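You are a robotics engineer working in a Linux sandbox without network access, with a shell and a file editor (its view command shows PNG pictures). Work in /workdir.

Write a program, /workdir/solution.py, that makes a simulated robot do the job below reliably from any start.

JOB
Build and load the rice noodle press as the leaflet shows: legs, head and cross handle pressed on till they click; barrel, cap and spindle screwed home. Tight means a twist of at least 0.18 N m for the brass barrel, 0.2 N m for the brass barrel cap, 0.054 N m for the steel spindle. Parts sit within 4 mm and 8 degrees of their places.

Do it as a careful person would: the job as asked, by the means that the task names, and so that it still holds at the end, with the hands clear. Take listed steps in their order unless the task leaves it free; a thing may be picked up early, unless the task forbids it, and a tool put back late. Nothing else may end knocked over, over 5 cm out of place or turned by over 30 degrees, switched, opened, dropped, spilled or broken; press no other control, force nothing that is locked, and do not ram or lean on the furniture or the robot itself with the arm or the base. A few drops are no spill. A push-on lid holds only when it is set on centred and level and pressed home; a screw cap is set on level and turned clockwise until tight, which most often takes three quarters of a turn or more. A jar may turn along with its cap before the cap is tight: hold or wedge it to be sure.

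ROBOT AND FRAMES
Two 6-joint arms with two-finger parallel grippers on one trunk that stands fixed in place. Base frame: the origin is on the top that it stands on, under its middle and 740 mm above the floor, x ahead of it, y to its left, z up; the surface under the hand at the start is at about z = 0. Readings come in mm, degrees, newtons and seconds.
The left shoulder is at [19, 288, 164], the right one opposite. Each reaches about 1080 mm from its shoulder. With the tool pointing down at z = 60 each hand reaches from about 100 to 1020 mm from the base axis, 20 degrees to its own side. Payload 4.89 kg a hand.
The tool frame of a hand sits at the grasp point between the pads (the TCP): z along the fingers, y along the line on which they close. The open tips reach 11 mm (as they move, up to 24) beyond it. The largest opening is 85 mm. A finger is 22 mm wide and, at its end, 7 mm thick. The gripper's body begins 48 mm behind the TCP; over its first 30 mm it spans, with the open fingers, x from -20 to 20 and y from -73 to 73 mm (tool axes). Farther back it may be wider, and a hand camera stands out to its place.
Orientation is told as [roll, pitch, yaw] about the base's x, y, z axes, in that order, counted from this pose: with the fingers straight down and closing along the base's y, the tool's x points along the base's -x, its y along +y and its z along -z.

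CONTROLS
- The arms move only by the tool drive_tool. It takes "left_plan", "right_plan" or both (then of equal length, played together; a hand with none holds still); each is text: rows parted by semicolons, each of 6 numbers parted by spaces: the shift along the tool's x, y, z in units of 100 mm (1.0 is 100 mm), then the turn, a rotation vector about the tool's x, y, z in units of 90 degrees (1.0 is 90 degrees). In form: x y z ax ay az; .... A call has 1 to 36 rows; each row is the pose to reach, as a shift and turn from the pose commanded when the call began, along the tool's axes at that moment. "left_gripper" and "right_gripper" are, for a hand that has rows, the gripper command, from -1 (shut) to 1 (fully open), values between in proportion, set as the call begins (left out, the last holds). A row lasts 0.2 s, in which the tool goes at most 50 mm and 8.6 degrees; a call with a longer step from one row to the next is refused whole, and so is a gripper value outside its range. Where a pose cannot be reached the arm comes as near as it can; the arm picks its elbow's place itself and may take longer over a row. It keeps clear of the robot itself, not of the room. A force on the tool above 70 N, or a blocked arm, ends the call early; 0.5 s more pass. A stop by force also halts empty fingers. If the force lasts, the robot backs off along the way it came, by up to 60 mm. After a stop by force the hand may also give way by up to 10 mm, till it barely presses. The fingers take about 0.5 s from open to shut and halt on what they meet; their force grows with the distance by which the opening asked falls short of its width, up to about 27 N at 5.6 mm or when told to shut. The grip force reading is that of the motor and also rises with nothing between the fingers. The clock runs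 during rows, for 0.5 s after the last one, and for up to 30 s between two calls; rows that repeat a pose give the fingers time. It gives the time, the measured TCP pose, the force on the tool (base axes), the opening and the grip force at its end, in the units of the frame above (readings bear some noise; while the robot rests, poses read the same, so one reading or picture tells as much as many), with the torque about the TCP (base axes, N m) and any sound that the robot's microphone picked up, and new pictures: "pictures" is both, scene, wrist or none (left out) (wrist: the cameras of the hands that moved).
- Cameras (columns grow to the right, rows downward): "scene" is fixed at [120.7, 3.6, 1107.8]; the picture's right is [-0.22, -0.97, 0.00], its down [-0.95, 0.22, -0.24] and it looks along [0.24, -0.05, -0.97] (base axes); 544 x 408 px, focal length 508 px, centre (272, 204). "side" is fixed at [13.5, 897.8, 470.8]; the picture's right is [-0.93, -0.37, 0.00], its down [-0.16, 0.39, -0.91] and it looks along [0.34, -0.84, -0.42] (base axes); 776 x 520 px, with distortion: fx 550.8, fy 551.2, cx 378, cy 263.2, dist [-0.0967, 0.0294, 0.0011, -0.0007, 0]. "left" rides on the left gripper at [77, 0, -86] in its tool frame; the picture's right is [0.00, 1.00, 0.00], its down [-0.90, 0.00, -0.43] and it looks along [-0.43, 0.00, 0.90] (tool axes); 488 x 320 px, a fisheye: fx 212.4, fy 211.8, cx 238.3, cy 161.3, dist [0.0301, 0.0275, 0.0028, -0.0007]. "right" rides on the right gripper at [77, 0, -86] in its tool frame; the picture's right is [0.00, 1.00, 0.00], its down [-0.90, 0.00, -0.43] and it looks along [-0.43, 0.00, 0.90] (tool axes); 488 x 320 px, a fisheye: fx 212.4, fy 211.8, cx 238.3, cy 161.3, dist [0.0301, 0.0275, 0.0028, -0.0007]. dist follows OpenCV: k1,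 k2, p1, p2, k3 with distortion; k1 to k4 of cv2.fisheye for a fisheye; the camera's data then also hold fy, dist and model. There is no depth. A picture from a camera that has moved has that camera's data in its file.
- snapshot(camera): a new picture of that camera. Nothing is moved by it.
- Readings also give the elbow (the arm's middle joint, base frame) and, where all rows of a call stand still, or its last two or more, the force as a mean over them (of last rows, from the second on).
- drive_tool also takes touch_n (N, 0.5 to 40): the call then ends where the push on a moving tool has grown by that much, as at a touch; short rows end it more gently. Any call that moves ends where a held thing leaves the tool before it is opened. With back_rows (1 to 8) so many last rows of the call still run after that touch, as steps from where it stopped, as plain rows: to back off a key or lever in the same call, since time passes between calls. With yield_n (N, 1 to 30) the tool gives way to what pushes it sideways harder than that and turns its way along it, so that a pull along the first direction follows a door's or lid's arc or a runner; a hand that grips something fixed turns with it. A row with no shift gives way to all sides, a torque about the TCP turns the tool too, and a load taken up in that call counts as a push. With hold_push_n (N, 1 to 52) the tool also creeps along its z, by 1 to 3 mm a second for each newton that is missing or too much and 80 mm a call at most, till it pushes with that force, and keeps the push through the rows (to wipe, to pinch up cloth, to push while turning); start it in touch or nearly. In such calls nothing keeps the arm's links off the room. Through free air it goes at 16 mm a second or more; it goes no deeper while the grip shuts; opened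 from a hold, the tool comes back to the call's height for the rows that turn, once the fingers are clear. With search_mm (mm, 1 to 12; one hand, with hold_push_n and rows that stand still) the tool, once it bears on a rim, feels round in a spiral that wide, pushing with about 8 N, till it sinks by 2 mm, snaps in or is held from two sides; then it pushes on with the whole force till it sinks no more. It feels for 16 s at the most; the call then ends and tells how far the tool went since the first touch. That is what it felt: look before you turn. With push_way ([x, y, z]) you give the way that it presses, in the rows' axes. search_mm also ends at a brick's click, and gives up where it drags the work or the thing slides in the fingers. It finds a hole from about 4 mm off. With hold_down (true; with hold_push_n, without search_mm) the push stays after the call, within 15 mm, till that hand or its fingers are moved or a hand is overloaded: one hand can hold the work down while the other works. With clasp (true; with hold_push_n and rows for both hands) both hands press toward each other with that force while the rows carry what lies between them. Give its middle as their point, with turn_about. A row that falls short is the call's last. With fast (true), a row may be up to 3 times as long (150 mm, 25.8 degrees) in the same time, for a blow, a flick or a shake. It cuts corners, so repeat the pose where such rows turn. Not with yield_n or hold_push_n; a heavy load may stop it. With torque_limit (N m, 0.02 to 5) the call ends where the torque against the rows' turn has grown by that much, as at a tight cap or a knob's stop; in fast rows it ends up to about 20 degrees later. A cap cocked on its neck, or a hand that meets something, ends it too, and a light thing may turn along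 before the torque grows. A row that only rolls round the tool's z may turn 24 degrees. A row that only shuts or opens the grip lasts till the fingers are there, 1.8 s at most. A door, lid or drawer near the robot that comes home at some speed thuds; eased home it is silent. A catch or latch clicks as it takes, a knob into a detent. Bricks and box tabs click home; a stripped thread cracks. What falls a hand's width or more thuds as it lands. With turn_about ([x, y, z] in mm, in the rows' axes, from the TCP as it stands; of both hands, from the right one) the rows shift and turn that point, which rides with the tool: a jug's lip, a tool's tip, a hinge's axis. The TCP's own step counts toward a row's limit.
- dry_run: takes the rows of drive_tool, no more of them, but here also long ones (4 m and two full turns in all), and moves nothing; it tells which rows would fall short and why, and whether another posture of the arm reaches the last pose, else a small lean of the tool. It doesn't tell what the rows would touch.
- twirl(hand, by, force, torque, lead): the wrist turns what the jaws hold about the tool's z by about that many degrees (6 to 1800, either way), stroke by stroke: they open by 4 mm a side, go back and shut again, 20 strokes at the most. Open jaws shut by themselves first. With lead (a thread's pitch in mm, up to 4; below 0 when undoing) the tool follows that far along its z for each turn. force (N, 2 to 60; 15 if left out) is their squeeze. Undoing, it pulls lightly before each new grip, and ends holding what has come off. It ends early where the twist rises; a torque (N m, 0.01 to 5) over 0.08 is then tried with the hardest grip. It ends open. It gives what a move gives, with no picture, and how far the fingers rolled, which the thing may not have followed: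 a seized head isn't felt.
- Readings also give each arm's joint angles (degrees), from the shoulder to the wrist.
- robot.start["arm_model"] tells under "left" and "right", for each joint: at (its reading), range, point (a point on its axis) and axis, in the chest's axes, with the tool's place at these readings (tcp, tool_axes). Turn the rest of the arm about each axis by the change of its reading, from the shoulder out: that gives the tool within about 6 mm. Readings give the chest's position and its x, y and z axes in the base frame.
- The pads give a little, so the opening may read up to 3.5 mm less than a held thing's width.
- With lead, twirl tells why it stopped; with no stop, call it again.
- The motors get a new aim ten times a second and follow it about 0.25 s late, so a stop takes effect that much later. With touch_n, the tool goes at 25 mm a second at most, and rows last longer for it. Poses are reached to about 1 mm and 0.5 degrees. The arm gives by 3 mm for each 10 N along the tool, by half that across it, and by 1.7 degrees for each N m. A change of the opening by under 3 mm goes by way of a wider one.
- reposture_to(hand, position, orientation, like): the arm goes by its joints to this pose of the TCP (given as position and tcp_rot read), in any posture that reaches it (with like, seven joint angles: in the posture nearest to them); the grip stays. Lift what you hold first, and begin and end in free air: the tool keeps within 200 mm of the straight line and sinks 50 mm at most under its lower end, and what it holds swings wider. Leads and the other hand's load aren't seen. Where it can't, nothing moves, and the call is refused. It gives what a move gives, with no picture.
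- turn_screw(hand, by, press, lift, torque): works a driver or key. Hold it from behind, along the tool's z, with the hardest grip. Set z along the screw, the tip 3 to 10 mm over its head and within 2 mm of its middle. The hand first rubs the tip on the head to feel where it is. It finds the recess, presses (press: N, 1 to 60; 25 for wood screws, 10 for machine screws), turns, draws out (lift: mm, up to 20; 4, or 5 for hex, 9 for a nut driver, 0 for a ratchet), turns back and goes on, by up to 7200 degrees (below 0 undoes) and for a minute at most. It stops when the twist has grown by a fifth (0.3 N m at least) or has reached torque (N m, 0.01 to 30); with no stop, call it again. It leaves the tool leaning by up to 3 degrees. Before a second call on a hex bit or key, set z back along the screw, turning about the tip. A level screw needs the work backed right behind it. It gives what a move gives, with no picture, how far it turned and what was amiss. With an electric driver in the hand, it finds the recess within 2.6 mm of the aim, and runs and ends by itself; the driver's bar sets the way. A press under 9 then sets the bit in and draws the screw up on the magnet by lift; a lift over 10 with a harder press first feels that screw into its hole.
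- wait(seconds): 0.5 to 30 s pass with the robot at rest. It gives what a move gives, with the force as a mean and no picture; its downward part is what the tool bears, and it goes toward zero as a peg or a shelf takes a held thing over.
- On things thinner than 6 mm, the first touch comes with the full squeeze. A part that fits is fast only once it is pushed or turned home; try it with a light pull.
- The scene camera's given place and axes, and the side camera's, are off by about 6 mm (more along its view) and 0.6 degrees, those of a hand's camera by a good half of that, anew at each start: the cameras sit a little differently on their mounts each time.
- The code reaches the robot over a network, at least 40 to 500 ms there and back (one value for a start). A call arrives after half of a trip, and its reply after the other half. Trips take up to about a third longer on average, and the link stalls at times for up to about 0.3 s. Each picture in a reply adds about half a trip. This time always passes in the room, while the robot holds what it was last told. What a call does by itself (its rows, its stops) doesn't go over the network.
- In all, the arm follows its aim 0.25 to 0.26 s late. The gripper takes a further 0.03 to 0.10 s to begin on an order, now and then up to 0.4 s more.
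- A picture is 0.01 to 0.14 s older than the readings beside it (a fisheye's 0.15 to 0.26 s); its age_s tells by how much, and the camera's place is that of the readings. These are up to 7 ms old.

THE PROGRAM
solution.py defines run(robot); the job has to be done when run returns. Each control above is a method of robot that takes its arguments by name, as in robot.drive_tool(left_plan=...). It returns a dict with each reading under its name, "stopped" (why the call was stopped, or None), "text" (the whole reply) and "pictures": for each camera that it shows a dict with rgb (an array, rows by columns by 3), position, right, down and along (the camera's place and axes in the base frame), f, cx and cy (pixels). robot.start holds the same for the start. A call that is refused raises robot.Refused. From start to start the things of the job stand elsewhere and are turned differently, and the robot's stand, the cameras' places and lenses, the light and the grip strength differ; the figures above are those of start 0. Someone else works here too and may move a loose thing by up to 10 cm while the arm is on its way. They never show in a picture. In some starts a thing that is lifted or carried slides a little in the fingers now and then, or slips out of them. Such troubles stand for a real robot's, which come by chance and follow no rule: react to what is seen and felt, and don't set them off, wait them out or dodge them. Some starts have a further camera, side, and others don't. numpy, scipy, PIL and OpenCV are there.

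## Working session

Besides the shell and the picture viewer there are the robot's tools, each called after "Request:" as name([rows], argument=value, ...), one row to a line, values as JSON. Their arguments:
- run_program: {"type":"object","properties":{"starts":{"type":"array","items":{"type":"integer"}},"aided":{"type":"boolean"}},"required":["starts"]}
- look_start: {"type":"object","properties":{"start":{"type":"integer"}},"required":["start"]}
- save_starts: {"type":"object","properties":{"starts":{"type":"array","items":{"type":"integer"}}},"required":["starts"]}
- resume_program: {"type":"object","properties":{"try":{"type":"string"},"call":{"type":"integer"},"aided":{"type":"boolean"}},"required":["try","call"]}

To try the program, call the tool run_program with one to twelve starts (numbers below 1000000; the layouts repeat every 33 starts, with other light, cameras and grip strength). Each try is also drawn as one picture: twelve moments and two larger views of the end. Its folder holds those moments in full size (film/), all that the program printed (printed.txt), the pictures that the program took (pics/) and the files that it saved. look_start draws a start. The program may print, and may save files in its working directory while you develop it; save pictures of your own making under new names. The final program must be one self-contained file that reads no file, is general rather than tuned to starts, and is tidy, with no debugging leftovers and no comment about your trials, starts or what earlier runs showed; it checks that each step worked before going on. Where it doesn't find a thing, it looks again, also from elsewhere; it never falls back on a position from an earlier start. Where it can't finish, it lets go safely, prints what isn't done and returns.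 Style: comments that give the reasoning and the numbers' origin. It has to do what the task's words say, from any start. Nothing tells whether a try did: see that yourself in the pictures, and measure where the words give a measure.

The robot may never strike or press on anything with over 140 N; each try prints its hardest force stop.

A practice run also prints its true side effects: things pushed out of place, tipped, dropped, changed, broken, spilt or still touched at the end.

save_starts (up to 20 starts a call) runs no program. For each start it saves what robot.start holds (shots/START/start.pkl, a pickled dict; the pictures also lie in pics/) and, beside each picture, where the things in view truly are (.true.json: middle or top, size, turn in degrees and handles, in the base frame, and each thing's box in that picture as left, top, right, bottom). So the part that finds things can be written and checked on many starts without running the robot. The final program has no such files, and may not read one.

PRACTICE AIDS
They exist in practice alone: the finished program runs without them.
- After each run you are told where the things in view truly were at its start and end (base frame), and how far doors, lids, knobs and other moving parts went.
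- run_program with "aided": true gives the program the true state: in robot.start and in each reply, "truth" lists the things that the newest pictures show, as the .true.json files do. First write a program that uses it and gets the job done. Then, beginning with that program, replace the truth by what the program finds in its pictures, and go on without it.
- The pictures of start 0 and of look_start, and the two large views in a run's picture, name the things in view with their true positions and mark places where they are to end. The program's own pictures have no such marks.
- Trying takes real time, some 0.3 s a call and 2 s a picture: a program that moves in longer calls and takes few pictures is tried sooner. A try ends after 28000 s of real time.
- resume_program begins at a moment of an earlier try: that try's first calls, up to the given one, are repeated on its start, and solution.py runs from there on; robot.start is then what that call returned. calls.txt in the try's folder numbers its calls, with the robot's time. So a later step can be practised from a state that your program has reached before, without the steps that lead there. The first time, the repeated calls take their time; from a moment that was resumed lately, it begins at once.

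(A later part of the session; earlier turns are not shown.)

```bash
cd /workdir; cat src/s1_geometry.py src/s2_shapes.py
```

```text
"""Builds and loads the rice noodle press in the order of its leaflet.

Lengths are mm, angles degrees, poses 4 x 4 matrices in the base frame. The parts are found and
measured with the two hand cameras, since the fixed cameras may stand anywhere.
"""
import contextlib
import itertools
import re
from collections import namedtuple

import cv2
import numpy as np
from scipy import ndimage
from scipy.sparse import csgraph
from scipy.spatial.transform import Rotation

X, Y, Z = np.eye(3)
SIDES = ("left", "right")


class Trouble(Exception):
    """A step has not worked; the text tells how."""


class Slipped(Trouble):
    """A part has left the fingers."""


class Blocked(Trouble):
    """An arm doesn't get to where it was sent."""


class Lost(Trouble):
    """A thing has been looked for everywhere in vain."""


# ---------------------------------------------------------------------------------- geometry

def unit(v):
    return v / (np.linalg.norm(v, axis=-1, keepdims=True) + 1e-12)


def dot(a, b):
    return (a * b).sum(-1)


def shift(*v):
    pose = np.eye(4)
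    pose[:3, 3] = v[0] if len(v) == 1 else v
    return pose


def turn(vector):
    pose = np.eye(4)
    pose[:3, :3] = Rotation.from_rotvec(vector, degrees=True).as_matrix()
    return pose


def turn_of(pose):
    return Rotation.from_matrix(pose[:3, :3]).as_rotvec(degrees=True)


def inverse(pose):
    out = np.eye(4)
    out[:3, :3] = pose[:3, :3].T
    out[:3, 3] = -pose[:3, :3].T @ pose[:3, 3]
    return out


def apply(pose, points):
    return np.asarray(points, float) @ pose[:3, :3].T + pose[:3, 3]


def angle_between(a, b):
    return np.degrees(np.arccos(np.clip(unit(a) @ unit(b), -1, 1)))


def tilt_of(pose):
    return angle_between(pose[:3, 2], Z)


def yaw_of(pose):
    return np.degrees(np.arctan2(pose[1, 0], pose[0, 0]))


def wrap(angle, period=360.0):
    return (angle + period / 2) % period - period / 2


def heading(angle):
    angle = np.radians(angle)
    return np.stack([np.cos(angle), np.sin(angle), 0 * angle], -1)


def gap(a, b):
    return np.linalg.norm(a[:3, 3] - b[:3, 3])


def turn_between(a, b):
    return np.linalg.norm(turn_of(inverse(a) @ b))


def blend(a, b, share):
    pose = a @ turn(turn_of(inverse(a) @ b) * share)
    pose[:3, 3] = a[:3, 3] + (b[:3, 3] - a[:3, 3]) * share
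    return pose


DOWN = turn(180 * Y)  # the tool's axes at roll, pitch and yaw 0


def tool_pose(position, roll=0.0, pitch=0.0, yaw=0.0):
    return shift(position) @ turn(yaw * Z) @ turn(pitch * Y) @ turn(roll * X) @ DOWN


# ---------------------------------------------------------------------------------- the arms

# The right arm's chain as start["arm_model"] gives it; the left arm is its mirror image.
SHOULDER = np.array([60.0, -420.0, 164.0])
UPPER_ARM, FOREARM, OFFSET, WRIST, TOOL, FOOT_RADIUS = 425.0, 392.0, 134.0, 100.0, 242.0, 76.0
MIRROR = {"right": np.ones(3), "left": np.array([1.0, -1.0, 1.0])}
# Joint ranges less a few degrees. The elbow stops at 156, as dry_run refuses 159, and at 12 and
# the second wrist joint at 25 and 155 to stay off the poses where the arm could flip.
JOINT_LOW = np.array([-165.0, -90.0, 12.0, -60.0, 25.0, -170.0])
JOINT_HIGH = np.array([165.0, 108.0, 156.0, 267.0, 155.0, 170.0])


def foot_distance(points):
    """How far points lie from the axis of the nearer arm's foot."""
    return np.hypot(points[..., 0] - SHOULDER[0], np.abs(points[..., 1]) + SHOULDER[1])


def chain(side, joints):
    """Tool poses and link capsules (start, end, radius) for rows of six joint angles."""
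    swing, lift, bend, pitch, yaw, roll = np.radians(np.atleast_2d(joints)).T[:, :, None]
    ahead = np.cos(swing) * X + np.sin(swing) * Y
    aside = np.cos(swing) * Y - np.sin(swing) * X

    def leaning(angle):
        return np.sin(angle) * ahead + np.cos(angle) * Z

    shoulder = SHOULDER + 0 * ahead
    elbow = shoulder + UPPER_ARM * leaning(lift)
    wrist = elbow + FOREARM * leaning(lift + bend)
    link = leaning(lift + bend - pitch + np.pi / 2)
    centre = wrist + OFFSET * aside + WRIST * link
    z = aside * np.cos(yaw) - leaning(lift + bend - pitch) * np.sin(yaw)
    x = -link * np.cos(roll) - np.cross(z, link) * np.sin(roll)
    flip = MIRROR[side]
    tool = np.zeros((len(z), 4, 4))
    tool[:, :3, 0], tool[:, :3, 2], tool[:, :3, 3] = x * flip, z * flip, (centre + TOOL * z) * flip
    tool[:, :3, 1], tool[:, 3, 3] = np.cross(tool[:, :3, 2], tool[:, :3, 0]), 1
    links = [  # the housings and tubes of this kind of arm, from the foot to the flange
        (shoulder - 150 * Z, shoulder - 140 * Z, FOOT_RADIUS),
        (shoulder - 100 * Z, shoulder + 20 * Z, 60),
        (shoulder + 38 * aside, shoulder + 158 * aside, 60),
        (shoulder + 138 * aside, elbow + 138 * aside, 52),
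        (elbow + 5 * aside, elbow + 147 * aside, 60), (elbow + 7 * aside, wrist + 7 * aside, 40),
        (wrist - 13 * aside, wrist + OFFSET * aside, 42),
        (wrist + OFFSET * aside - 10 * link, centre + 10 * link, 42),
        (centre - 20 * z, centre + 130 * z, 42)]
    return tool, [(a * flip, b * flip, radius) for a, b, radius in links]


def solve_arm(side, pose):
    """Joint angles for a tool pose in the posture that the arms start in, or None."""
    x, z, tcp = (pose[:3, k] * MIRROR[side] for k in (0, 2, 3))
    centre = tcp - TOOL * z - SHOULDER
    reach = np.hypot(centre[0], centre[1])
    if reach < OFFSET + 10:
        return None
    swing = np.degrees(np.arctan2(centre[1], centre[0]) - np.arcsin(OFFSET / reach))
    ahead, aside = heading(swing), heading(swing + 90)
    lean = np.arctan2(-z @ ahead, -z[2])
    link = ahead * np.cos(lean) - Z * np.sin(lean)
    out, up = (centre - WRIST * link) @ ahead, (centre - WRIST * link)[2]
    cosine = (out ** 2 + up ** 2 - UPPER_ARM ** 2 - FOREARM ** 2) / (2 * UPPER_ARM * FOREARM)
    if abs(cosine) > 1:
        return None
    bend = np.arccos(cosine)
    lift = np.arctan2(out, up) - np.arctan2(FOREARM * np.sin(bend), UPPER_ARM + FOREARM * cosine)
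    roll = np.arctan2(x @ np.cross(link, z), -x @ link)
    joints = np.r_[swing, np.degrees([lift, bend, lift + bend - lean, np.arccos(z @ aside), roll])]
    return joints if np.all((joints >= JOINT_LOW) & (joints <= JOINT_HIGH)) else None


FULL_OPEN = 85.0


def tip_reach(opening):
    """How far the finger tips lie beyond the TCP: 11 mm open, 24 mm shut, on 57 mm links."""
    return np.sqrt(57.0 ** 2 - (opening / 2 - 5) ** 2) - 32.5


def hand_spheres(opening):
    """The gripper and its camera as spheres (x, y, z, radius) in the tool frame."""
    tip, half = tip_reach(opening), opening / 2
    spheres = [(0, 0, -100, 40), (80, 0, -100, 21), (55, 0, -115, 12)]
    for sign in (-1, 1):
        spheres += [(x, sign * (half + 3.5), tip - back, 3.5)
                    for x in (-7.5, 0, 7.5) for back in (3.5, 10, 17, 24, 31)]
        spheres += [(x, sign * (half + 8), tip - 40, 9) for x in (-5, 5)]
        spheres += [(x, sign * (half + 12), tip - 54, 14) for x in (-5, 5)]
        spheres += [(0, sign * (0.6 * half + 28), tip - 72, 20), (0, sign * 22, -72, 24),
                    (8, sign * 12, -65, 14)]
    return np.array(spheres, float)


def link_spheres(links):
    """Capsules as rows of spheres: centres (poses, spheres, 3) and radii."""
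    centres, radii = [], []
    for start, end, radius in links:
        count = int(np.linalg.norm(end[0] - start[0]) / radius) + 2
        centres.append(start[:, None] + (end - start)[:, None] * np.linspace(0, 1, count)[:, None])
        radii += [radius] * count
    return np.concatenate(centres, 1), np.array(radii, float)


def capsule_distance(points, start, end, radius):
    run, offset = end - start, points - start
    share = np.clip((offset * run).sum(-1) / ((run * run).sum(-1) + 1e-9), 0, 1)
    return np.linalg.norm(offset - share[..., None] * run, axis=-1) - radius


def box_distance(points, low, high):
    over = np.maximum(low - points, points - high)
    return np.linalg.norm(np.maximum(over, 0), axis=-1) + np.minimum(over.max(-1), 0)


# ---------------------------------------------------------------------------------- shapes

class Lathe:
    """A turned body; its profile (radius, height) runs from the foot outward, up and back in."""

    def __init__(self, colour, profile, pose=np.eye(4), bevel=0.5):
        self.colour, self.pose, self.back, self.bevel = colour, pose, inverse(pose), bevel
        corners = np.array(profile, float)
        runs = np.roll(corners, -1, 0) - corners
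        normals = unit(runs[:, ::-1] * (1, -1))
        off_axis = corners[:, 0] > 0
        faces = off_axis | np.roll(off_axis, -1)
        self.starts, self.runs, self.normals = corners[faces], runs[faces], normals[faces]
        self.corners, self.after = corners[off_axis], normals[off_axis]
        self.before = np.roll(normals, 1, 0)[off_axis]
        radius = corners[:, 0].max()
        self.low = np.array([-radius, -radius, corners[:, 1].min()])
        self.high = np.array([radius, radius, corners[:, 1].max()])

    def distance(self, points):
        flat = np.stack([np.hypot(points[:, 0], points[:, 1]), points[:, 2]], -1)
        offset = flat[:, None] - self.starts
        share = np.clip((offset * self.runs).sum(-1) / (self.runs ** 2).sum(-1), 0, 1)
        distance = np.linalg.norm(offset - share[..., None] * self.runs, axis=-1).min(1)
        level = offset[..., 1] / np.where(self.runs[:, 1] == 0, 1e-9, self.runs[:, 1])
        crossed = (level >= 0) & (level < 1) & (offset[..., 0] < level * self.runs[:, 0])
        return np.where(crossed.sum(1) % 2, -distance, distance)

    def first_hit(self, eye, rays):
        """Where each ray eye + t * ray first meets a face, as t."""
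        (r0, z0), (dr, dz) = self.starts.T, self.runs.T
        flat = dz == 0
        slope = dr / np.where(flat, 1, dz)
        near, grow = r0 + slope * (eye[2] - z0), slope * rays[:, 2:]
        a = (rays[:, :2] ** 2).sum(1, keepdims=True) - grow ** 2 + 1e-9
        b = rays[:, :2] @ eye[:2, None] - near * grow
        square = b * b - a * (eye[:2] @ eye[:2] - near ** 2)
        first = np.full(a.shape, np.inf)
        for sign in (-1, 1):
            t = np.where(flat, (z0 - eye[2]) / (rays[:, 2:] + 1e-9),
                         (sign * np.sqrt(np.abs(square)) - b) / a)
            radius = np.hypot(eye[0] + t * rays[:, :1], eye[1] + t * rays[:, 1:2])
            share = np.where(flat, radius - r0, eye[2] + t * rays[:, 2:] - z0) / np.where(flat, dr, dz)
            met = (flat | (square > 0)) & (share >= 0) & (share <= 1) & (t > 0)
            first = np.where(met, np.minimum(first, t), first)
        return first.min(1)

    def edges(self, eye, step):
        """Rows of point, tangent and the normals of the two faces: rims and silhouettes."""
        rows = []
        for (r, z), before, after in zip(self.corners, self.before, self.after):
            out = heading(np.linspace(0, 360, max(8, int(2 * np.pi * r / step)), endpoint=False))
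            rows.append([r * out + z * Z, np.cross(out, Z),
                         before[0] * out + before[1] * Z, after[0] * out + after[1] * Z])
        for start, run, normal in zip(self.starts, self.runs, self.normals):
            length = np.hypot(*run)
            facing = normal @ (start - (0, eye[2])) / (normal[0] * np.hypot(*eye[:2]) + 1e-9)
            if abs(facing) < 1 and normal[0] > 0 and length > 1.5 * step:
                count = int(length / step)
                r, z = (start + (np.arange(count)[:, None] + 0.5) / count * run).T[:, :, None]
                for sign in (-1, 1):
                    angle = np.degrees(np.arctan2(eye[1], eye[0]) + sign * np.arccos(facing))
                    out = heading(np.full(count, angle))
                    face = normal[0] * out + normal[1] * Z
                    rows.append([r * out + z * Z, (run[0] * out + run[1] * Z) / length, face, face])
        return np.concatenate(rows, 1)


class Block:
    def __init__(self, colour, low, high, pose=np.eye(4), bevel=0.5):
        self.colour, self.pose, self.back, self.bevel = colour, pose, inverse(pose), bevel
        self.low, self.high = np.array(low, float), np.array(high, float)

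    def distance(self, points):
        return box_distance(points, self.low, self.high)

    def first_hit(self, eye, rays):
        ends = np.array([self.low - eye, self.high - eye])[:, None] / (rays + 1e-9)
        enter, leave = ends.min(0).max(1), ends.max(0).min(1)
        return np.where((enter < leave) & (enter > 0), enter, np.inf)

    def edges(self, eye, step):
        rows, middle, half = [], (self.low + self.high) / 2, (self.high - self.low) / 2
        for k, one, two in itertools.product(range(3), (-1, 1), (-1, 1)):
            along, first, second = np.roll(np.eye(3), -k, 0)
            count = int(2 * half[k] / step) + 1
            spread = (2 * np.arange(count)[:, None] + 1) / count - 1
            points = middle + half * (spread * along + one * first + two * second)
            rows.append(np.broadcast_arrays(points, one * two * along, one * first, two * second))
        return np.concatenate(rows, 1)


def rod(colour, radius, low, high, pose=np.eye(4), bevel=0.5):
    return Lathe(colour, [(0, low), (radius, low), (radius, high), (0, high)], pose, bevel)


def tube(colour, inner, outer, low, high, pose=np.eye(4), bevel=0.5):
    return Lathe(colour, [(inner, low), (outer, low), (outer, high), (inner, high)], pose, bevel)


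# The kit's parts, measured in hand-camera pictures and with the fingers. Each has its origin in
# the middle of its foot and z upward as it stands in the finished press.
LEG_CIRCLE = 72.0
SPOKES = [turn(angle * Z) for angle in (0, 120, 240)]
SOCKETS = [spoke @ shift(LEG_CIRCLE, 0, 0) for spoke in SPOKES]
HOLDERS = [shift(90, y, 0) for y in (-90, -20, 50)]
DISC_POST, HANDLE_POST = shift(-90, 90, 0), shift(-5, -55, 0) @ turn(90 * Z)
LEAFLET_SLOPE = 63.0
SHAPES = {
    "base": [rod("green", 94, 0, 10, bevel=0.8)]
    + [tube("green", 5.9, 12.2, 10, 21, socket) for socket in SOCKETS],
    "leg": [Lathe("pale", [(0, 0), (5.7, 0), (5.7, 10), (8.5, 10), (8.5, 62.6), (4.2, 62.6),
                           (4.2, 72), (0, 72)])],
    "dish": [Lathe("pale", [(0, 0), (35.5, 0), (47.4, 18.6), (35, 1.9), (0, 1.9)], bevel=0)],
    "head": [Lathe("green", [(20.3, 0), (30, 0), (30, 23), (26.4, 23), (26.4, 7), (20.3, 7)], bevel=1)]
    + [tube("green", 4.9, 11.7, 3, 9, socket) for socket in SOCKETS]
    + [Block("green", (29, -7.7, 3.5), (63, 7.7, 8.7), spoke) for spoke in SPOKES],
    "disc": [rod("brass", 25.1, 0, 6, bevel=0.8)],
    "barrel": [tube("brass", 21.3, 25.1, 0, 68, bevel=1.2)],
    "dough": [rod("pale", 18.2, 0, 34, bevel=4.5)],
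    "piston": [rod("brown", 20.3, 0, 26, bevel=1.3)],
    "cap": [Lathe("brass", [(26, 0), (30, 0), (30, 13), (11, 13), (11, 22), (5.3, 22), (5.3, 9),
                            (26, 9)], bevel=0.8)],
    "spindle": [Lathe("pale", [(0, 0), (4.3, 0), (4.3, 39.7), (11.4, 39.7), (11.4, 54.3), (4.1, 54.3),
                               (4.1, 64), (0, 64)])],
    "handle": [Lathe("brass", [(4.5, 0), (10.9, 0), (10.9, 15.6), (0, 15.6), (0, 10), (4.5, 10)], bevel=1.5)]
    + [Lathe("brown", [(0, 10), (4.5, 10), (4.5, 17), (6.6, 22), (6.6, 55), (0, 55)],
             shift(0, 0, 9) @ turn(way * Y), 2) for way in (-90, 90)],
    "left board": [Block("board", (-130.2, -150.2, 1.5), (130.2, 150.2, 12), bevel=1.5)]
    + [tube("brown", 5, 12.3, 12, 24, holder) for holder in HOLDERS],
    "right board": [Block("board", (-130.2, -130.2, 1.5), (130.2, 130.2, 12), bevel=1.5),
                    rod("brown", 15, 12, 20, DISC_POST), rod("brown", 4, 12, 19, HANDLE_POST),
                    tube("brown", 5, 12, 12, 34, shift(85, -40, 0))],
    "leaflet": [Block("pale", (0, -210, -2), (297, 210, 0), turn(-LEAFLET_SLOPE * Y), 0)],
}


FIXTURES = ("base", "left board", "right board", "leaflet")
FLAT = np.diag([20, 20, 0.3, 0.3, 0.3, 20])  # the play of a thing that stands on a known level
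LOOSE = np.diag([20, 20, 8, 12, 12, 20])


class Thing:
    """A part of the kit, a board or the leaflet, at the pose where it was last seen."""

    def __init__(self, kind, pose):
        self.kind, self.pose, self.solids = kind, pose, SHAPES[kind]
        corners = np.vstack([apply(s.pose, list(itertools.product(*zip(s.low, s.high))))
                             for s in self.solids])
        self.low, self.high = corners.min(0), corners.max(0)
        self.radius = np.linalg.norm(self.high - self.low) / 2
        self.score = self.weight = 0.0  # how well the pictures bear the pose out
        self.play = FLAT
        self.views = []  # those that show it where it is now
        self.inspected = False

    @property
    def centre(self):
        return apply(self.pose, (self.low + self.high) / 2 * (1 if self.kind == "leaflet" else Z))

    def surface(self, step):
        """Points along all rims and edges, about a step apart."""
        return np.vstack([apply(self.pose @ solid.pose, solid.edges(1e4 * X, step)[0])
                          for solid in self.solids])

    def distance(self, points, exact_within=30.0):
        """Signed distance from the surface; farther out, that from the bounding box."""
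        local = apply(inverse(self.pose), points)
        distance = box_distance(local, self.low, self.high)
        near = distance < exact_within
        if near.any():
            distance[near] = np.min([s.distance(apply(s.back, local[near])) for s in self.solids], 0)
        return distance

    def first_hit(self, eye, rays):
        first = np.full(len(rays), np.inf)
        for solid in self.solids:
            back = solid.back @ inverse(self.pose)
            start, turned = apply(back, eye), rays @ back[:3, :3].T
            middle = (solid.low + solid.high) / 2 - start
            near = np.linalg.norm(np.cross(unit(turned), middle), axis=1) \
                < np.linalg.norm(solid.high - solid.low) / 2
            if near.any():
                first[near] = np.minimum(first[near], solid.first_hit(start, turned[near]))
        return first

    def outline(self, eye, step):
        """The edges seen from the eye: points, outward directions square to the line of sight,
        tangents, whether each borders on the background, and the colour class inside."""
        rows, bevels, colours = [], [], []
        for solid in self.solids:
            pose = self.pose @ solid.pose
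            edges = solid.edges(apply(inverse(pose), eye), step) @ pose[:3, :3].T
            edges[0] += pose[:3, 3]
            rows.append(edges)
            bevels += [solid.bevel] * edges.shape[1]
            colours += [CLASSES.index(solid.colour)] * edges.shape[1]
        points, tangents, first, second = np.concatenate(rows, 1)
        sight = unit(eye - points)
        facing = np.array([dot(first, sight), dot(second, sight)])
        between = unit(first + second)
        out = np.cross(sight, tangents)
        across = np.linalg.norm(out, axis=1) > 0.2
        out = unit(out) * np.where(dot(out, between) < 0, -1, 1)[:, None]
        convex = dot(np.cross(first, second), tangents) > -1e-6
        contour = convex & (facing.min(0) < 1e-3)
        # An edge is rounded off; what shows of it is its silhouette, or the middle of the bend.
        rounded = np.where(contour[:, None], out, between) \
            - (first + second) / (1 + dot(first, second))[:, None]
        probes = points + 0.4 * between + 0.6 * sight
        points = points + (np.array(bevels) * convex)[:, None] * rounded
        keep = across & (facing.max(0) > -1e-3) & (contour | (dot(first, second) < 0.9))
        keep[keep] = self.first_hit(eye, probes[keep] - eye) > 1
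        border = contour[keep] & np.isinf(self.first_hit(eye, (probes + 2 * out)[keep] - eye))
        return points[keep], out[keep], tangents[keep], border, np.array(colours)[keep]


def end_over_end(thing):
    return thing.pose @ shift(0, 0, thing.high[2]) @ turn(180 * X)
```

```bash
cd /workdir; cat dev/main_click3.py; ls runs | tail -30; cat /tmp/ep.py; cat /tmp/hp.py
```

```text
# ---- click experiment 3: finished press, three ways of pressing, side nudges
def _since(b): return _G['snd'][b:]
def _choose(s,tools_for,opening,leans):
    choices=[]
    for arm in s.arms:
        for lean in leans:
            tools=tools_for(lean)
            ways=[[shift(0,0,4+lean/4)@t,shift(0,0,15)@t@shift(0,0,-35)] for t in tools]
            if opening: ways=[[w[0],shift(35*Z+25*unit((w[0][:3,3]-s.things['base'].centre)*(X+Y)))@w[0]] for w in ways]
            costs=ways_cost(arm,ways,opening)+lean
            for k in np.flatnonzero(np.isfinite(costs)):
                choices.append((costs[k]+np.abs(solve_arm(arm.side,ways[k][1])-arm.joints).max()/4,arm,ways[k],lean))
            if np.isfinite(costs).any(): break
    return min(choices,key=lambda c:c[0])[1:] if choices else (None,(None,None),None)
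def _press(s,point,force,kind):
    opening=44 if kind=='O' else 0
    def tools_for(lean):
        tools=pointing_poses(point,opening,lean)
        if kind=='E' and lean: tools=[t@shift(np.sign(np.round(t[2,:3],3))*(9,5,0)) for t in tools]
        if kind=='O': tools=[t@shift(0,sg*25.5,0) for t in tools for sg in (-1,1)]
        return tools
    arm,(near,away),lean=_choose(s,tools_for,opening,(0,12,24,36))
    if arm is None: return 'X'
    b=len(_G['snd'])
    try: arm.travel(away,opening)
    except Blocked: return 'B'
    arm.line(near,0.3)
    if kind!='F': arm.settle(near,1.2)
    inward=unit((SHOULDER*MIRROR[arm.side]-point)*(X+Y))
    arm.line(shift(14*(0.17*inward-Z))@near,0.02,touch_n=force); a=_since(b); b=len(_G['snd'])
    arm.line(away,0.3)
    return (a+('~'+_since(b) if _since(b) else '') or '.')+("'" if lean else '')
def _nudge(s,how,force,rng):
    base=s.things['base'].pose
    for k in rng.permutation(3):
        frame=base@SOCKETS[k]; eye=apply(frame,(0,0,76)); out=unit((eye-base[:3,3])*(X+Y))
        way=-np.cross(Z,out) if how=='t' else np.cross(Z,out) if how=='c' else -out
        arm,(near,away),lean=_choose(s,lambda lean:pointing_poses(eye-29*way-(4+lean/4)*Z,0,lean),0,(0,12))
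        if arm is None: continue
        arm.travel(away,0); arm.line(near,0.3); b=len(_G['snd'])
        r=arm.line(shift(18*way)@near,0.025,touch_n=force); a=_since(b); b=len(_G['snd'])
        arm.line(near,0.05,rest=0); arm.line(away,0.3)
        return f'{how}{force}[{a}~{_since(b)}]'+('' if r['stopped'] else 'free')
    return 'X'
def _build(s):
    s.survey()
    for name in (*LEGS,'head','disc','barrel','cap','spindle','handle'):
        s.fit_part(name)
        if name in ('head','barrel','spindle'): s.press_joints(1)
    rng=np.random.default_rng(int(s.things['base'].pose[0,3]*100)); t0=_G['clock']
    for trial in range(40):
        view=next(a for a in s.arms if not a.parked)
        spots=[apply(s.things[n].pose,(0,0,72)) for n in LEGS]+[apply(s.things['head'].pose@k,(50,0,8.7)) for k in SPOKES[::-1]]
        kind='FEO'[(trial+int(t0))%3]
        out=f'{kind} from {s.readings["clicked"]}'
        if trial:
            out+=' '+_nudge(s,rng.choice(['t','c','r']),rng.choice([2,4,7]),rng)
            s.readings['clicked']=max(1,s.readings['clicked']); out+=f'={s.readings["clicked"]}:'
        for k,spot in enumerate(spots*2):
            s.readings['clicked']=min(5,s.readings['clicked'])
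            if s.readings['clicked']==5: break
            out+=' '+_press(s,spot,7 if k>5 else 4.5,kind if k%6<3 else 'F')
        out+=f' ={s.readings["clicked"]}'
        if s.readings['clicked']==5 and rng.random()<0.4:
            out+=' check '+' '.join(_press(s,p,4.5,kind) for p in spots[:3])+f' ={s.readings["clicked"]}'
        _note('TRIAL',out)
        if trial%2==1:
            old=s.things['base'].pose
            for v in s.look_at(s.things['base'].centre,distance=330): s.confirm('base',v)
            s.doubted.clear()
        if _G['clock']>t0+1000: break
Job.build=_build
034_start54
034_start56
034_start59
034_start60
034_start64
034_start65
035_start46
035_start47
035_start63
035_start66
035_start67
035_start68
035_start69
035_start74
035_start82
035_start84
035_start86
035_start90
036_start100
036_start101
036_start102
036_start103
036_start104
036_start105
036_start106
036_start108
036_start109
036_start111
036_start47
036_start63
import sys,re,glob,numpy as np
for run in sys.argv[1:]:
    c=0; eps=[]; cur=None; snd=''; stage=''
    for l in open(f'{run}/log.txt'):
        if l[0]=='#':
            m=re.search(r"heard: ([^'\"]*)",l)
            if m:
                w=[x.strip() for x in m.group(1).split(',')]; c+=w.count('snap')-w.count('pop')
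                snd+=('' if 'touch_n' in l else '~')+''.join({'snap':'+','pop':'-'}.get(x,'') for x in w)
        elif ' seated ' in l:
            stage=l.split('] ')[1].split(' err')[0].replace('seated ','')[:4]; cur=None; snd=''; c0=c
        elif ' press [' in l:
            if cur is None: cur=[f'{stage}{c0}:']; eps.append(cur)
            cur.append(snd or '.'); snd=''; 
            if len(cur)>1: cur.append(('=',c))
    out=[]
    for e in eps:
        toks=[t for t in e[1:] if isinstance(t,str)]
        out.append(e[0]+' '.join(toks).replace('. .','..').replace('. .','..')+f'={e[-1][1]}')
    print(run.split('/')[-1][2:].replace('_start','_'),' | '.join(out))
import sys,re
for run in sys.argv[1:]:
    L=open(f'{run}/log.txt').read().split('\n')
    ks=[i for i,l in enumerate(L) if l.startswith('*') and 'seated handle' in l]
    if not ks: continue
    k=ks[0]; j=max(i for i in range(k) if L[i].startswith('*') and ' load ' in L[i]); out=[]
    for l in L[j:k]:
        if l[0:1]=='#':
            m=re.search(r"heard: ([^'\"]*)",l); w=''.join({'snap':'+','pop':'-'}.get(x.strip(),'') for x in m.group(1).split(',')) if m else ''
            kind='S' if 'search_mm' in l else 'T'+re.search(r'touch_n=([0-9.]+)',l).group(1) if 'touch_n' in l else 'G' if '_gripper' in l else 'm' if 'drive' in l else 'p'
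            F=re.search(r'F\[([^\]]*)\]',l); z=re.search(r'\| \[([^\]]*)\]',l)
            out.append(kind+w+(f"[z{float(z.group(1).split(',')[2]):.1f} F{F.group(1)}]" if kind in('T12','S') else ''))
        elif ' lower ' in l: out.append('<'+l.split('xyz')[1].split('clicked')[0].strip()+'>')
    print(run[5:].replace('start',''),re.search(r'err\[[^\]]*\]',L[j]).group(0) if 'err' in L[j] else '',' '.join(out))
```

```bash
cd /workdir; grep -h "pop" runs/03[256]_start*/log.txt | grep -v "^\*" | awk '{print}' | sed -e 's/.*plan=//' | cut -c1-220 | shuf -n 50 --random-source=solution.py
```

```text
8r[-0 0 0.0197 0 0 1.93] | [332.2, 42.1, 170.4] [0.0, 0.1, -84.3] F[-1.2, -0.3, 3.1] T0.02 w58.5 f36.1 ['heard: pop, pop, pop']
10r[-0.00166 0.00095 2e-05 0.0106 0.00033 0.8] | [335.2, -21.4, 155.8] [-0.2, -0.7, -38.5] F[-0.6, 0.1, -0.9] T-0.02 w49.9 f32.6 ['heard: snap, pop']
21r[0.0213 0.0112 0.147 0 0 0] | [383.6, 22.0, 105.0] [-0.1, 0.1, 60.3] F[-0.6, 0.6, -0.4] T-0.03 w44.5 f0.1 ['heard: pop', "stopped in row 9 (right hand): the force on the tool changed by as much as was asked; the comma
3r[0 0 0.0128 -0 0 0.556] | [245.1, 78.7, 152.4] [-0.2, -0.2, 40.8] F[-0.5, -0.2, 7.6] T0.58 w49.9 f38.2 ['heard: pop, pop']
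7r[0.00031 0.00049 0.0848 0 0 0] | [318.9, -75.1, 232.8] [-0.4, -0.2, 21.6] F[-0.3, -0.7, 0.4] T0.03 w22.8 f27.6 ['head pan, tilt: [-6.4, 61.1]', 'heard: pop, pop, pop', "stopped in row 4 (right hand): the force on the t
1r[0 0 0 0 0 0] right_gripper=-0.5505882352941176 | [347.9, 20.5, 229.2] [0.2, 0.0, 74.6] F[-1.2, -0.1, 0.8] T0.01 w22.5 f10.5 ['heard: pop']
8r[0 0 0.0197 -0 -0 1.93] | [336.3, -21.2, 153.0] [0.0, -0.2, -99.1] F[-2.6, -1.2, 3.2] T0.01 w50.1 f25.4 ['heard: pop, pop']
8r[-0.0537 0.0004 0.0944 0 0 0] | [254.4, 76.9, 176.9] [0.0, 29.3, -7.6] F[0.7, -1.0, 0.4] T-0.03 w58.2 f24.5 ['heard: pop, snap', "stopped in row 6 (right hand): the force on the tool changed by as much as was asked; th
1r[0 0 0 0 0 0] right_gripper=-0.2517647058823529 | [318.2, 45.4, 230.6] [-0.1, -0.1, -41.2] F[0.7, -0.3, 0.4] T-0.02 w31.7 f0.0 ['heard: pop, snap, snap']
1r[0 0 0 0 0 0] right_gripper=-0.5505882352941176 | [251.9, 27.0, 214.1] [0.2, -0.1, 90.1] F[-2.1, 0.5, 0.2] T-0.01 w22.8 f12.9 ['heard: pop, pop']
8r[0 0 0.0342 0 0 1.93] | [281.3, 19.6, 219.6] [-0.1, -0.1, -83.9] F[-1.2, -0.6, 6.0] T0.01 w22.6 f14.2 ['heard: snap, pop']
1r[0 0 0 0 0 0] right_gripper=-0.5505882352941176 | [324.3, 17.7, 214.0] [-0.2, 0.2, 89.9] F[-0.9, 0.7, 0.7] T-0.01 w22.8 f9.4 ['heard: snap, pop']
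1r[0 0 0 0 0 0] right_gripper=-0.004705882352941226 | [287.9, 35.5, 150.8] [0.0, 0.2, 90.0] F[-0.9, -0.2, 0.5] T-0.03 w50.6 f21.2 ['heard: pop']
8r[0 0 0.0197 0 0 1.93] | [301.2, 37.7, 171.8] [-0.1, 0.0, -83.8] F[-1.8, -2.0, 0.9] T0.03 w59.0 f33.8 ['heard: pop, pop, pop']
3r[0 0 0 0 0 0] | [342.3, 29.4, 145.7] [-176.9, 88.7, -111.2] F[0.8, -0.1, 0.3] T0.0 w50.2 f43.7 ['the right tool went since the first touch: [0.7, 0.1, -2.9]', 'heard: pop, pop, pop', 'stopped in row 3 (right hand): it 
8r[0 0 0.0342 0 -0 1.93] | [299.0, 24.2, 225.6] [0.2, 0.0, -84.0] F[-0.5, -1.8, 2.5] T-0.03 w22.5 f11.0 ['heard: pop, pop']
8r[-0.0261 -0.00013 0.104 0 0 0] | [302.9, 26.0, 179.4] [0.1, 14.2, 18.8] F[1.1, 0.0, -3.3] T-0.05 w58.5 f39.5 ['heard: pop, pop, pop', "stopped in row 6 (right hand): the force on the tool changed by as much as was aske
8r[0 0 0.0197 0 -0 1.93] | [283.5, 21.8, 155.5] [-0.1, -0.1, -84.2] F[-2.3, -2.8, 0.3] T0.0 w50.7 f21.8 ['heard: pop, pop']
1r[0 0 0 0 0 0] right_gripper=0.21882352941176464 | [288.4, 35.7, 168.6] [0.1, 0.1, 90.1] F[-0.3, 0.7, 0.3] T0.02 w59.7 f24.9 ['heard: snap, pop']
8r[0 0 0.0342 0 -0 1.93] | [289.1, 35.0, 216.7] [-0.1, 0.0, -84.1] F[-2.2, 1.3, 2.3] T0.05 w22.5 f10.3 ['heard: pop, pop, pop']
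3r[0 0 0 0 0 0] | [247.3, 80.1, 156.8] [0.3, 3.0, 52.3] F[-0.7, 0.5, -1.8] T0.01 w50.2 f24.3 ['the right tool went since the first touch: [-1.4, -1.5, -1.6]', 'heard: pop, pop, pop, pop', 'stopped in row 3 (right hand): 
8r[0 0 0.0197 -0 0 1.93] | [323.1, 17.0, 154.2] [-0.3, -0.4, -84.0] F[1.4, -0.5, 3.4] T0.02 w50.7 f14.8 ['heard: pop, pop']
1r[0 0 0 0 0 0] right_gripper=0.21882352941176464 | [288.2, 35.4, 172.0] [0.0, -0.1, 90.0] F[-3.6, 1.0, 2.2] T0.01 w59.6 f24.5 ['heard: pop']
8r[0 -0 0.0342 0 -0 1.93] | [335.5, -21.8, 211.4] [0.2, 0.0, -98.8] F[-0.1, -0.1, -0.1] T0.03 w22.7 f15.5 ['heard: pop, pop']
8r[0 0 0.0342 -0 0 1.93] | [318.0, 46.3, 219.5] [-0.1, 0.1, -84.4] F[-3.2, -1.3, 3.0] T-0.01 w22.9 f11.1 ['heard: pop, pop']
1r[0 0 0 0 0 0] right_gripper=0.21882352941176464 | [318.4, 8.1, 170.4] [-0.2, 0.2, 90.0] F[2.5, 2.3, 0.5] T0.02 w59.5 f30.7 ['heard: pop, pop']
20r[-0.0037 -0.0235 0.14 -0 0 0] | [390.5, 2.6, 106.9] [-0.2, 0.1, -149.9] F[0.1, 0.8, 0.2] T0.0 w0.0 f19.4 ['heard: pop', "stopped in row 6 (left hand): the force on the tool changed by as much as was asked; the command
1r[0 0 0 0 0 0] right_gripper=0.6188235294117646 | [332.3, 41.6, 172.4] [0.0, -0.4, -84.3] F[0.0, 0.0, -0.2] T0.02 w69.0 f0.0 ['heard: pop']
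1r[0 0 0 0 0 0] right_gripper=-0.6517647058823529 | [335.2, -21.2, 211.9] [0.1, -0.1, 74.9] F[0.3, -0.1, 0.3] T-0.05 w22.6 f41.1 ['heard: pop']
8r[0 0 0.0197 0 -0 1.93] | [287.5, 36.4, 167.8] [0.0, -0.3, -84.1] F[1.2, -3.8, 1.0] T-0.04 w59.7 f24.9 ['heard: pop']
8r[0 0 0.0197 0 -0 1.93] | [275.6, 28.2, 155.3] [-0.1, 0.1, -84.3] F[-1.2, 1.8, 2.0] T-0.01 w49.9 f25.3 ['head pan, tilt: [13.1, 65.6]', 'heard: pop, pop, pop']
20r[0.0197 0.0134 0.14 0 0 0] | [269.4, -13.3, 107.0] [-0.2, 0.2, -29.7] F[-0.4, 0.2, 0.5] T0.0 w0.2 f30.2 ['heard: snap, pop', "stopped in row 9 (left hand): the force on the tool changed by as much as was asked; the co
8r[-0 0 0.0342 0 0 1.93] | [246.0, 77.3, 218.6] [0.0, 0.0, -84.5] F[-2.0, 2.0, 2.6] T0.0 w22.9 f11.6 ['heard: pop, pop, pop']
8r[0 -0 0.0342 0 0 1.93] | [335.6, -22.0, 214.4] [-0.1, -0.3, -99.5] F[-0.1, -3.4, 3.6] T0.01 w22.6 f15.6 ['heard: pop, pop']
1r[0 0 0 0 0 0] right_gripper=-0.5505882352941176 | [288.4, 35.0, 224.4] [0.1, 0.2, 90.0] F[-1.6, -0.8, -0.5] T-0.03 w23.0 f9.5 ['heard: pop']
10r[-0.45 0.593 1.53 0.00367 0.0144 0.03] right_gripper=-1.0 | [286.8, 63.9, 144.9] [-0.4, 0.0, 90.0] F[-3.1, 1.1, 1.7] T0.04 w0.0 f20.8 ['heard: pop, pop, pop, pop']
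8r[0 -0 0.0197 -0 -0 1.93] | [322.8, 15.9, 153.7] [0.0, 0.1, -84.3] F[1.8, 3.1, 0.5] T0.03 w49.9 f11.7 ['heard: pop, pop, pop']
8r[-0 0 0.0197 -0 -0 1.93] | [341.0, -86.0, 153.7] [-0.1, -0.1, -98.9] F[-1.0, -1.3, 3.2] T0.02 w50.5 f30.8 ['head pan, tilt: [-8.6, 64.7]', 'heard: pop, pop, snap']
1r[0 0 0 0 0 0] right_gripper=-0.24705882352941178 | [332.6, 41.8, 226.8] [-0.4, -0.9, 91.3] F[1.0, -0.2, -0.7] T0.0 w31.9 f0.2 ['heard: snap, snap, pop']
10r[-0.00086 0.00032 0.152 0 0 0] | [319.3, -76.3, 100.5] [-0.3, -0.2, -52.8] F[1.3, -5.7, 3.6] T0.1 w59.5 f27.3 ['head pan, tilt: [-6.4, 61.1]', 'heard: pop, pop, snap']
8r[0 0 0.0342 0 -0 1.93] | [323.6, 17.9, 220.9] [0.2, -0.2, -84.3] F[-0.2, -0.7, 2.7] T0.03 w22.7 f9.7 ['heard: pop, pop']
8r[0 0 0.0342 0 -0 1.93] | [348.2, 20.1, 210.9] [0.1, -0.3, -98.9] F[-0.7, -0.8, 3.5] T0.03 w22.7 f11.0 ['heard: pop, pop, pop']
10r[0.0545 -0.083 0.0309 -0.395 -0.00045 0.696] | [331.3, 10.6, 228.7] [-0.5, 30.0, -52.8] F[-3.7, -1.8, 4.2] T0.06 w23.1 f25.0 ['heard: pop, pop']
1r[0 0 0 0 0 0] right_gripper=0.0776470588235294 | [323.9, 16.9, 155.7] [0.0, 0.1, 90.0] F[-2.0, 0.0, -0.2] T0.0 w50.7 f14.7 ['heard: snap, pop']
8r[0 0 0.0197 0 0 1.93] | [301.3, 38.0, 167.9] [-0.2, 0.1, -84.4] F[-1.0, 0.0, 3.9] T0.06 w59.4 f28.3 ['heard: pop, pop']
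10r[-0.00751 0.00298 2e-05 0.00214 0.00098 0.8] | [246.2, 77.5, 230.3] [0.1, 0.0, -19.6] F[0.1, 0.5, 1.7] T0.0 w22.8 f25.0 ['heard: snap, pop, snap']
3r[0 -0 0.0169 0 -0 0.556] | [319.5, 8.2, 212.1] [0.0, -0.2, 40.8] F[-0.4, 2.4, 4.7] T0.26 w22.8 f29.7 ['heard: pop, pop']
8r[-0.00048 0.00032 0.102 0 0 0] | [337.0, 18.9, 176.8] [0.1, 0.2, 35.8] F[-0.6, -1.4, -2.2] T0.04 w58.8 f41.6 ['heard: pop, pop, pop', "stopped in row 6 (right hand): the force on the tool changed by as much as was aske
8r[-0 -0 0.0197 0 -0 1.93] | [323.6, 16.8, 153.3] [-0.2, 0.0, -84.4] F[-2.2, -1.3, 5.2] T0.0 w50.7 f20.3 ['heard: pop']
8r[0 0 0.0342 -0 0 1.93] | [288.3, 35.6, 223.4] [0.0, -0.1, -84.4] F[-4.1, 1.5, 3.9] T0.01 w22.7 f10.1 ['heard: pop, pop']
```

```bash
cd /workdir; python3 /tmp/ep.py runs/035_start* runs/034_start* runs/033_start* runs/032_start* | cut -c1-330; python3 /tmp/hp.py runs/035_start* | cut -c1-260
```

```text
5_46 head2:+ . +=4
5_47 head2:+ +=4 | barr1:+ ...........=2 | doug2:............=2 | pist2:....... +~- ....=2 | cap0:+ +++=4 | spin1:. +~- ...... +~- ...=1 | hand2:+~- ........ +~- ....=2
5_63 head2:+ +=4 | barr1:-++ +- . + ... +=4 | cap0:. +++ ..... +=4 | spin3:... +=4 | hand3:+ ---~+ . + ..... ~- ..... - + ..... + ...... - - ..... + + ..... - ...... +~- ...... +=3
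5_66 head2:.. + ... +=4 | barr0:+ + . ++=4 | cap0:+ +++=4 | spin0:+ +-+~+ . +=4 | hand3:. +--~+-+ + + ..=5
5_67 barr0:+ . + + ... +=4 | cap0:+ +++=4 | spin0:+ + + . +=4 | hand5:. - - ~-+--++ ++ .=5
5_68 barr0:+ . + + ... +=4 | cap1:+++=4 | spin0:+ +++=4 | hand5:.. - ...... +=5
5_69 leg 1:. +=2 | head1:+ . - ++ ... +=4 | barr0:+ + + +=4 | cap0:+ +++=4 | spin3:- -~++ --~++ +=4 | hand3:+ -~+ -~+ + ..=5
5_74 head1:. + + ... +=4 | barr0:+ + + +=4 | cap0:+ ++ ..... +=4 | spin3:- + . +=4 | hand5:......=5
5_82 barr0:. + + + .. +=4 | cap0:+ ++ ..... +=4 | spin0:+ +++=4 | hand2:++ .. + ..=5
5_84 head2:+ . +=4 | barr0:+ + . + .... +=4 | cap0:+ +++=4 | spin0:+ +++=4 | hand3:+ .. + ..=5
5_86 head3:. +=4 | barr0:+ + + +=4 | cap0:. ++ .... + +=4 | spin1:+~+ ... +=4 | hand5:- - ..... + +=5
5_90 head2:. - + + ... +=4 | barr-1:+ + + +=3 | cap0:+ - + ... + +=3 | spin-2:. ++++=2 | hand3:......=3
4_38 barr0:+ + . + .... +=4 | cap-2:+ +++=2 | spin0:-+ + . +=2 | hand3:......=3
4_44 head1:+ + ...... +=4 | barr0:+ + + +=4 | cap0:+ + + +=4 | spin3:-~+ ... +=4 | hand2:+~+ .. ~--+~+ + .=5
4_48 head2:+ +=4 | barr0:+ + . ++=4 | pist2:+ . +=4 | cap0:+ ++ ..... +=4 | spin1:...... + . +~- ...=2 | hand4:-~+ .. + ..=5
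4_51 leg 0:+=1 | barr3:.. +=4 | cap0:+ + + +=4 | spin3:+=4 | hand5:.. - ...... +=5
4_52 head1:+ . + .... +=4 | barr0:+ + + +=4 | cap0:. ++ +- + ... +=4 | hand2:++-~+ .. + ..=5
4_53 head1:. + .... ~+ .....=3 | disc3:- ..... + . +=4 | barr0:+ + . ++=4
4_54 head3:- . + ... +=4 | cap0:. ++ + .... +=4 | spin3:.. -~+ +=4 | hand5:..... ~-- + ~- + . +=5
4_56 head1:+ + +=4 | barr-1:+ + + +=3 | cap-1:+ ++ ..... +=3 | spin2:-~+ .. +=3 | hand2:-~+ --~++ . + .. +=4
4_59 head3:+=4 | barr0:+ + . ++=4 | cap0:+ +++=4 | spin3:... +=4 | hand4:- ..... + +=5
4_60 barr0:+ + + +=4 | cap1:+++=4 | spin0:. ++~+ . +=4 | hand5:- ...... +=5
4_64 barr0:+ . + ++=4 | pist2:+ +=4 | cap0:. ++ + +=4 | spin1:~++ . - ++=4 | hand5:.. - .. --~++ .. -~+ . +=5
4_65 barr0:+ + + +=4 | cap0:. +++ .... +=4 | spin3:.... +=4 | hand5:......=5
3_11 head1:- + + + .. +=4 | barr0:+ + + +=4 | cap0:. +++ +=4 | spin3:.. -~+ +=4 | hand4:...=4
3_12 head3:- + - ... + . +=4 | barr0:+ + . ++=4 | pist1:+ + ...... +=4 | cap0:~+ +++=4 | spin0:~+ +++=4 | hand2:++ .. + ..=5
3_17 head1:+ + ...... +=4 | barr2:- + + ... +=4 | cap0:+ +++=4 | spin3:+=4 | hand5:... + ~---~+ ++=6
3_19 
3_21 head1:+ . + .... +=4 | barr0:+ + + +=4 | doug4:~=4 | cap0:+ + + +=4 | spin0:+ + ...... + ...=3
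3_23 head1:+ + +=4 | barr2:. + +=4
3_25 head3:+=4 | barr0:+ + + + ~=4 | cap0:~+ +++=4 | spin3:+=4 | hand5:......=5
3_26 leg 2:. - .. + .=2 | dish2:......=2 | head0:+ + - - + + .... - .=1 | disc0:+ + .. - .. + .. - .=1 | barr1:+ ...........=2 | doug2:- - .. + + ......=2
3_29 head3:+=4 | barr1:. + + +=4 | cap1:+ + +=4 | spin1:+ . + +=4 | hand3:+ .. + ..=5
3_31 
3_32 head1:+ + +=4 | barr0:+ + + +=4
3_6 barr0:+ + + +=4 | cap0:+ +++=4 | spin3:~- -~-+ ++ +=4 | hand5:.. - .... - . + . ~---++~+ +=5
2_10 head3:+=4 | barr0:+ . + ++=4 | cap0:. ++ + +=4 | spin0:+++ +=4 | hand5:- . - .... + . +=5
2_15 head2:.. + .... +=4 | barr0:+ + + +=4
2_16 head1:+ + ...... +=4 | barr0:+ + + +=4 | cap0:. ++~-+ -+~+ +=4 | spin0:+ ++ - .... + +=4 | hand4:... + ..=5
2_18 head3:........ +=4 | barr0:+ + . + .... +=4 | cap0:+ +++=4 | spin3:... +=4
2_22 head2:+ +=4 | barr0:. + + + .. +=4 | cap0:+ +++=4 | spin3:... ~--++~- + . +=4 | hand4:. -~+ . ~-- +++ .=5
2_24 head1:+- + + +=4 | barr0:+ + + +=4 | cap0:. ++ +- + .. +=4 | spin0:+ + + .... +=4 | hand4:-~+ .. + ..=5
2_28 barr0:+ + + +=4 | pist1:+ + . +=4 | cap0:+ +++=4 | spin0:+ ++ - .... + +=4 | hand3:+ .. + ..=5
2_4 head1:+ + +=4 | barr0:+ + + +=4 | pist2:+ ...... - + ...=3 | cap0:+ +++=4 | spin0:- +++ - .... + ....=2 | hand1:++ .. + ..=4
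2_5 barr0:+ + + + ~--~++=4
2_7 head1:+ + +=4 | barr0:+ + + +=4 | cap0:+ +++=4 | spin1:+~+ .. +=4 | hand5:......=5
2_8 head3:+=4 | barr0:+ . + + ... +=4 | pist1:+ + +=4 | cap1:. +++=4 | spin0:. +++ .... +=4 | hand3:... + .. +=5
2_9 barr3:- - + ... + +=4 | cap0:+ +++=4 | spin0:+ +++=4 | hand5:- - . ~--+ +++ .=5
035_47 err[-0.6  0.3 -0.1] m T4 m m m T12+[z228.1 F-0.3, 0.1, -0.5] <[0.2 0.1 0.5]> G m p
035_63 err[-0.1 -0.2 -1. ] m T4 m T12+----[z227.1 F1.9, 3.4, 6.7] <[ 0.6  0.3 -0.2]> G++ m p
035_66 err[ 0.5 -0.1 -0.3] m T4 m m m T12-+---[z227.2 F1.6, 2.9, 7.2] <[0.8 0.5 0.3]> G++ m p
035_67 err[ 0.2 -0.2 -0.9] m T4 T12[z234.1 F-0.3, -0.6, 0.0] S+[z226.5 F1.6, 0.4, 0.2] <[ 1.6 -1.9 -0.1]> G m p
035_68 err[ 0.3 -0.3 -0. ] m T4 m m m T12[z236.5 F-2.4, 0.6, 0.7] S+[z228.0 F1.0, -0.8, 0.6] <[-1.8 -1.5  0.8]> G m p
035_69 err[ 0.4  0.9 -1.3] m T4 m m m T12+---[z221.6 F-1.4, -2.3, 6.5] <[ 0.   0.3 -0.3]> G++- m p
035_74 err[-0.9  1.  -1. ] m T4 m m T12+[z227.5 F-2.8, 3.6, 5.7] <[-1.4  1.6  0.6]> G m p
035_82 err[ 0.2  1.1 -1.8] m T4 m m m T12-+---[z226.3 F1.9, 2.0, 3.2] <[ 1.5  0.7 -1.1]> G+ m p
035_84 err[-0.2  1.  -1.6] m T4 m m m T12-+--[z227.2 F-3.0, 2.1, 4.1] <[ 0.6 -0.8 -0.3]> G++- m p
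035_86 err[ 0.3  0.  -0.1] m T4 m m m T12+[z227.9 F2.1, 0.8, 7.6] <[1.5 0.8 0.7]> G m p
035_90 err[-0.4 -1.  -0.3] m T4 m T12+[z227.5 F2.3, 1.8, 6.3] <[1.  0.1 0.1]> G m p
```

```bash
cd /workdir; for r in runs/036_start*; do echo $r; grep TRIAL $r/notes.txt | cut -d']' -f2- | sed 's/TRIAL//' | cut -c1-110 | head -12; done | head -120
```

```text
runs/036_start100
  F from 5 =5
  E from 5 c7[~]=5: =5
  O from 5 r2[~]=5: =5
  F from 5 t2[~]=5: =5
  E from 5 c2[~]=5: =5 check -' ---+-+-+~-+' ++-~+ =4
  O from 4 r4[~]=4: --~++ . . ---~++' ++' =5 check . . - =4
  F from 4 r7[~-]=1: .' .' . .' .' .' .' +' + .' ~-' .' =2
  E from 2 r7[-~]free=1: .' +' . .' .' .' .' .' . .' .' .' =2
  O from 2 t2[-~]=1: . + + .' .' .' . . . .' .' .' =3
  F from 3 t7[-~]free=2: .' -' + -' .' .' .' +' + .' .' .' =3
  E from 3 c4[-~]free=2: .' +' - .' .' .' .' ~-' + .' .' .' =2
runs/036_start101
  E from 3 + .' .' +' =5 check . .' .' =5
  O from 5 t7[~]=5: =5
  F from 5 t4[~]=5: =5
  E from 5 r2[~]=5: =5
  O from 5 r4[~]=5: =5
  F from 5 c4[~]=5: =5
runs/036_start102
  O from 4 - . . .' .' .' + . . .' +----+~+' ++' =5
  F from 5 t2[~]=5: =5
  E from 5 c2[+~-+]=2: ++' -~+' ---+~+-' +++' =5
  O from 5 r2[~]=5: =5 check . . . =5
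  F from 5 t2[~]=1: .' . .' .' .' +~-' .' . .' .' .' .' =1
  E from 1 r4[~]=1: .' . .' +~-' .' .' +~-' . .' .' .' .' =1
  O from 2 t7[+~]=2: -+-~+ . -~+ .' -' .' . . + -' .' .' =1
  F from 1 c4[~]=1: .' . .' .' .' .' .' . .' .' .' .' =1
  E from 1 t4[+~]=2: +-' . -' .' .' .' .' . .' .' .' .' =1
runs/036_start103
  O from 3 -~++ . . +' =5
  F from 5 c4[~]=5: =5 check - .' .' =4
  E from 4 c4[~]=4: + =5 check . ----+++~--' +' =3
  O from 3 r2[~]=3: . . . +' .' .' . . . .' .' .' =4
runs/036_start104
  E from 5 =5 check . .' .' =5
  O from 5 t2[~]=5: =5 check . - . =4
runs/036_start105
  O from 5 =5
  F from 5 t7[+~+-]=3: ---~++ +' .' +' .' .' . .' .' .' .' .' =4
runs/036_start106
  F from 5 =5 check .' .' - =4
  E from 4 t4[~]=3: .' .' . +' .' .' .' .' . .' .' .' =4
  O from 4 t4[~]=4: . - . .' .' .' . + . .' .' .' =4
  F from 4 t7[~]=4: .' .' . .' .' .' .' .' . .' .' .' =4
  E from 4 t2[~]=4: .' .' . .' .' .' .' .' . .' .' .' =4
  O from 4 t2[~]=4: . . . .' .' .' . . . .' .' .' =4
  F from 4 r7[~]=4: .' .' - .' .' .' .' .' + .' .' .' =4
runs/036_start108
  F from 5 =5
  E from 5 r7[~]=5: =5
runs/036_start109
  E from 4 ---+~++' -+-' + +' =5 check ----+~+' -+~+' . =4
  O from 4 r4[+~]=5: =5 check ---++~-- + . =3
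  F from 3 r2[~]=3: .' .' . +' .' ----+~++' .' .' --++ +' .' .' =4
  E from 4 t7[~]=4: .' .' - .' .' .' .' .' + .' .' .' =4
runs/036_start111
  F from 5 =5 check .' -' - =3
  E from 3 c7[~]=3: --++~+--' -++' . +' .' .' .' .' . .' .' .' =4
  O from 4 c4[~]=4: - . - .' .' .' + . + .' .' .' =4
  F from 4 c7[~]=4: -' .' . .' .' .' +' .' . .' .' .' =4
  E from 4 t7[~]=4: .' .' - .' .' .' .' .' + .' .' .' =4
  O from 4 c7[~]=4: . . - .' .' .' . . + .' .' .' =4
  F from 4 r7[~]=4: -' .' . .' .' .' +' .' . .' .' .' =4
runs/036_start47
  F from 5 =5
  E from 5 t2[++~+-]=3: .' -~+' . +' .' .' .' ----++' +- ++' .' .' =4
  O from 4 c7[~]=4: - . . .' .' .' + . . .' .' .' =4
  F from 4 t7[~]=4: -' .' . .' .' .' .' .' . .' .' .' =3
  E from 3 c7[~]=3: .' .' . .' .' .' +' .' . .' .' .' =4
  O from 4 c4[~]=4: - . . .' .' .' + . . .' .' .' =4
  F from 4 t2[~]=4: .' .' . .' .' .' -' .' - .' .' .' =2
runs/036_start63
  O from 5 =5 check - - - =2
  F from 2 t4[~]=2: + +' +' =5
  E from 5 t7[++-+~--+]=3: . .' .' +' .' .' . -' .' .' .' .' =3
  O from 3 t4[~]=3: . + . .' .' .' . . . .' .' .' =4
```

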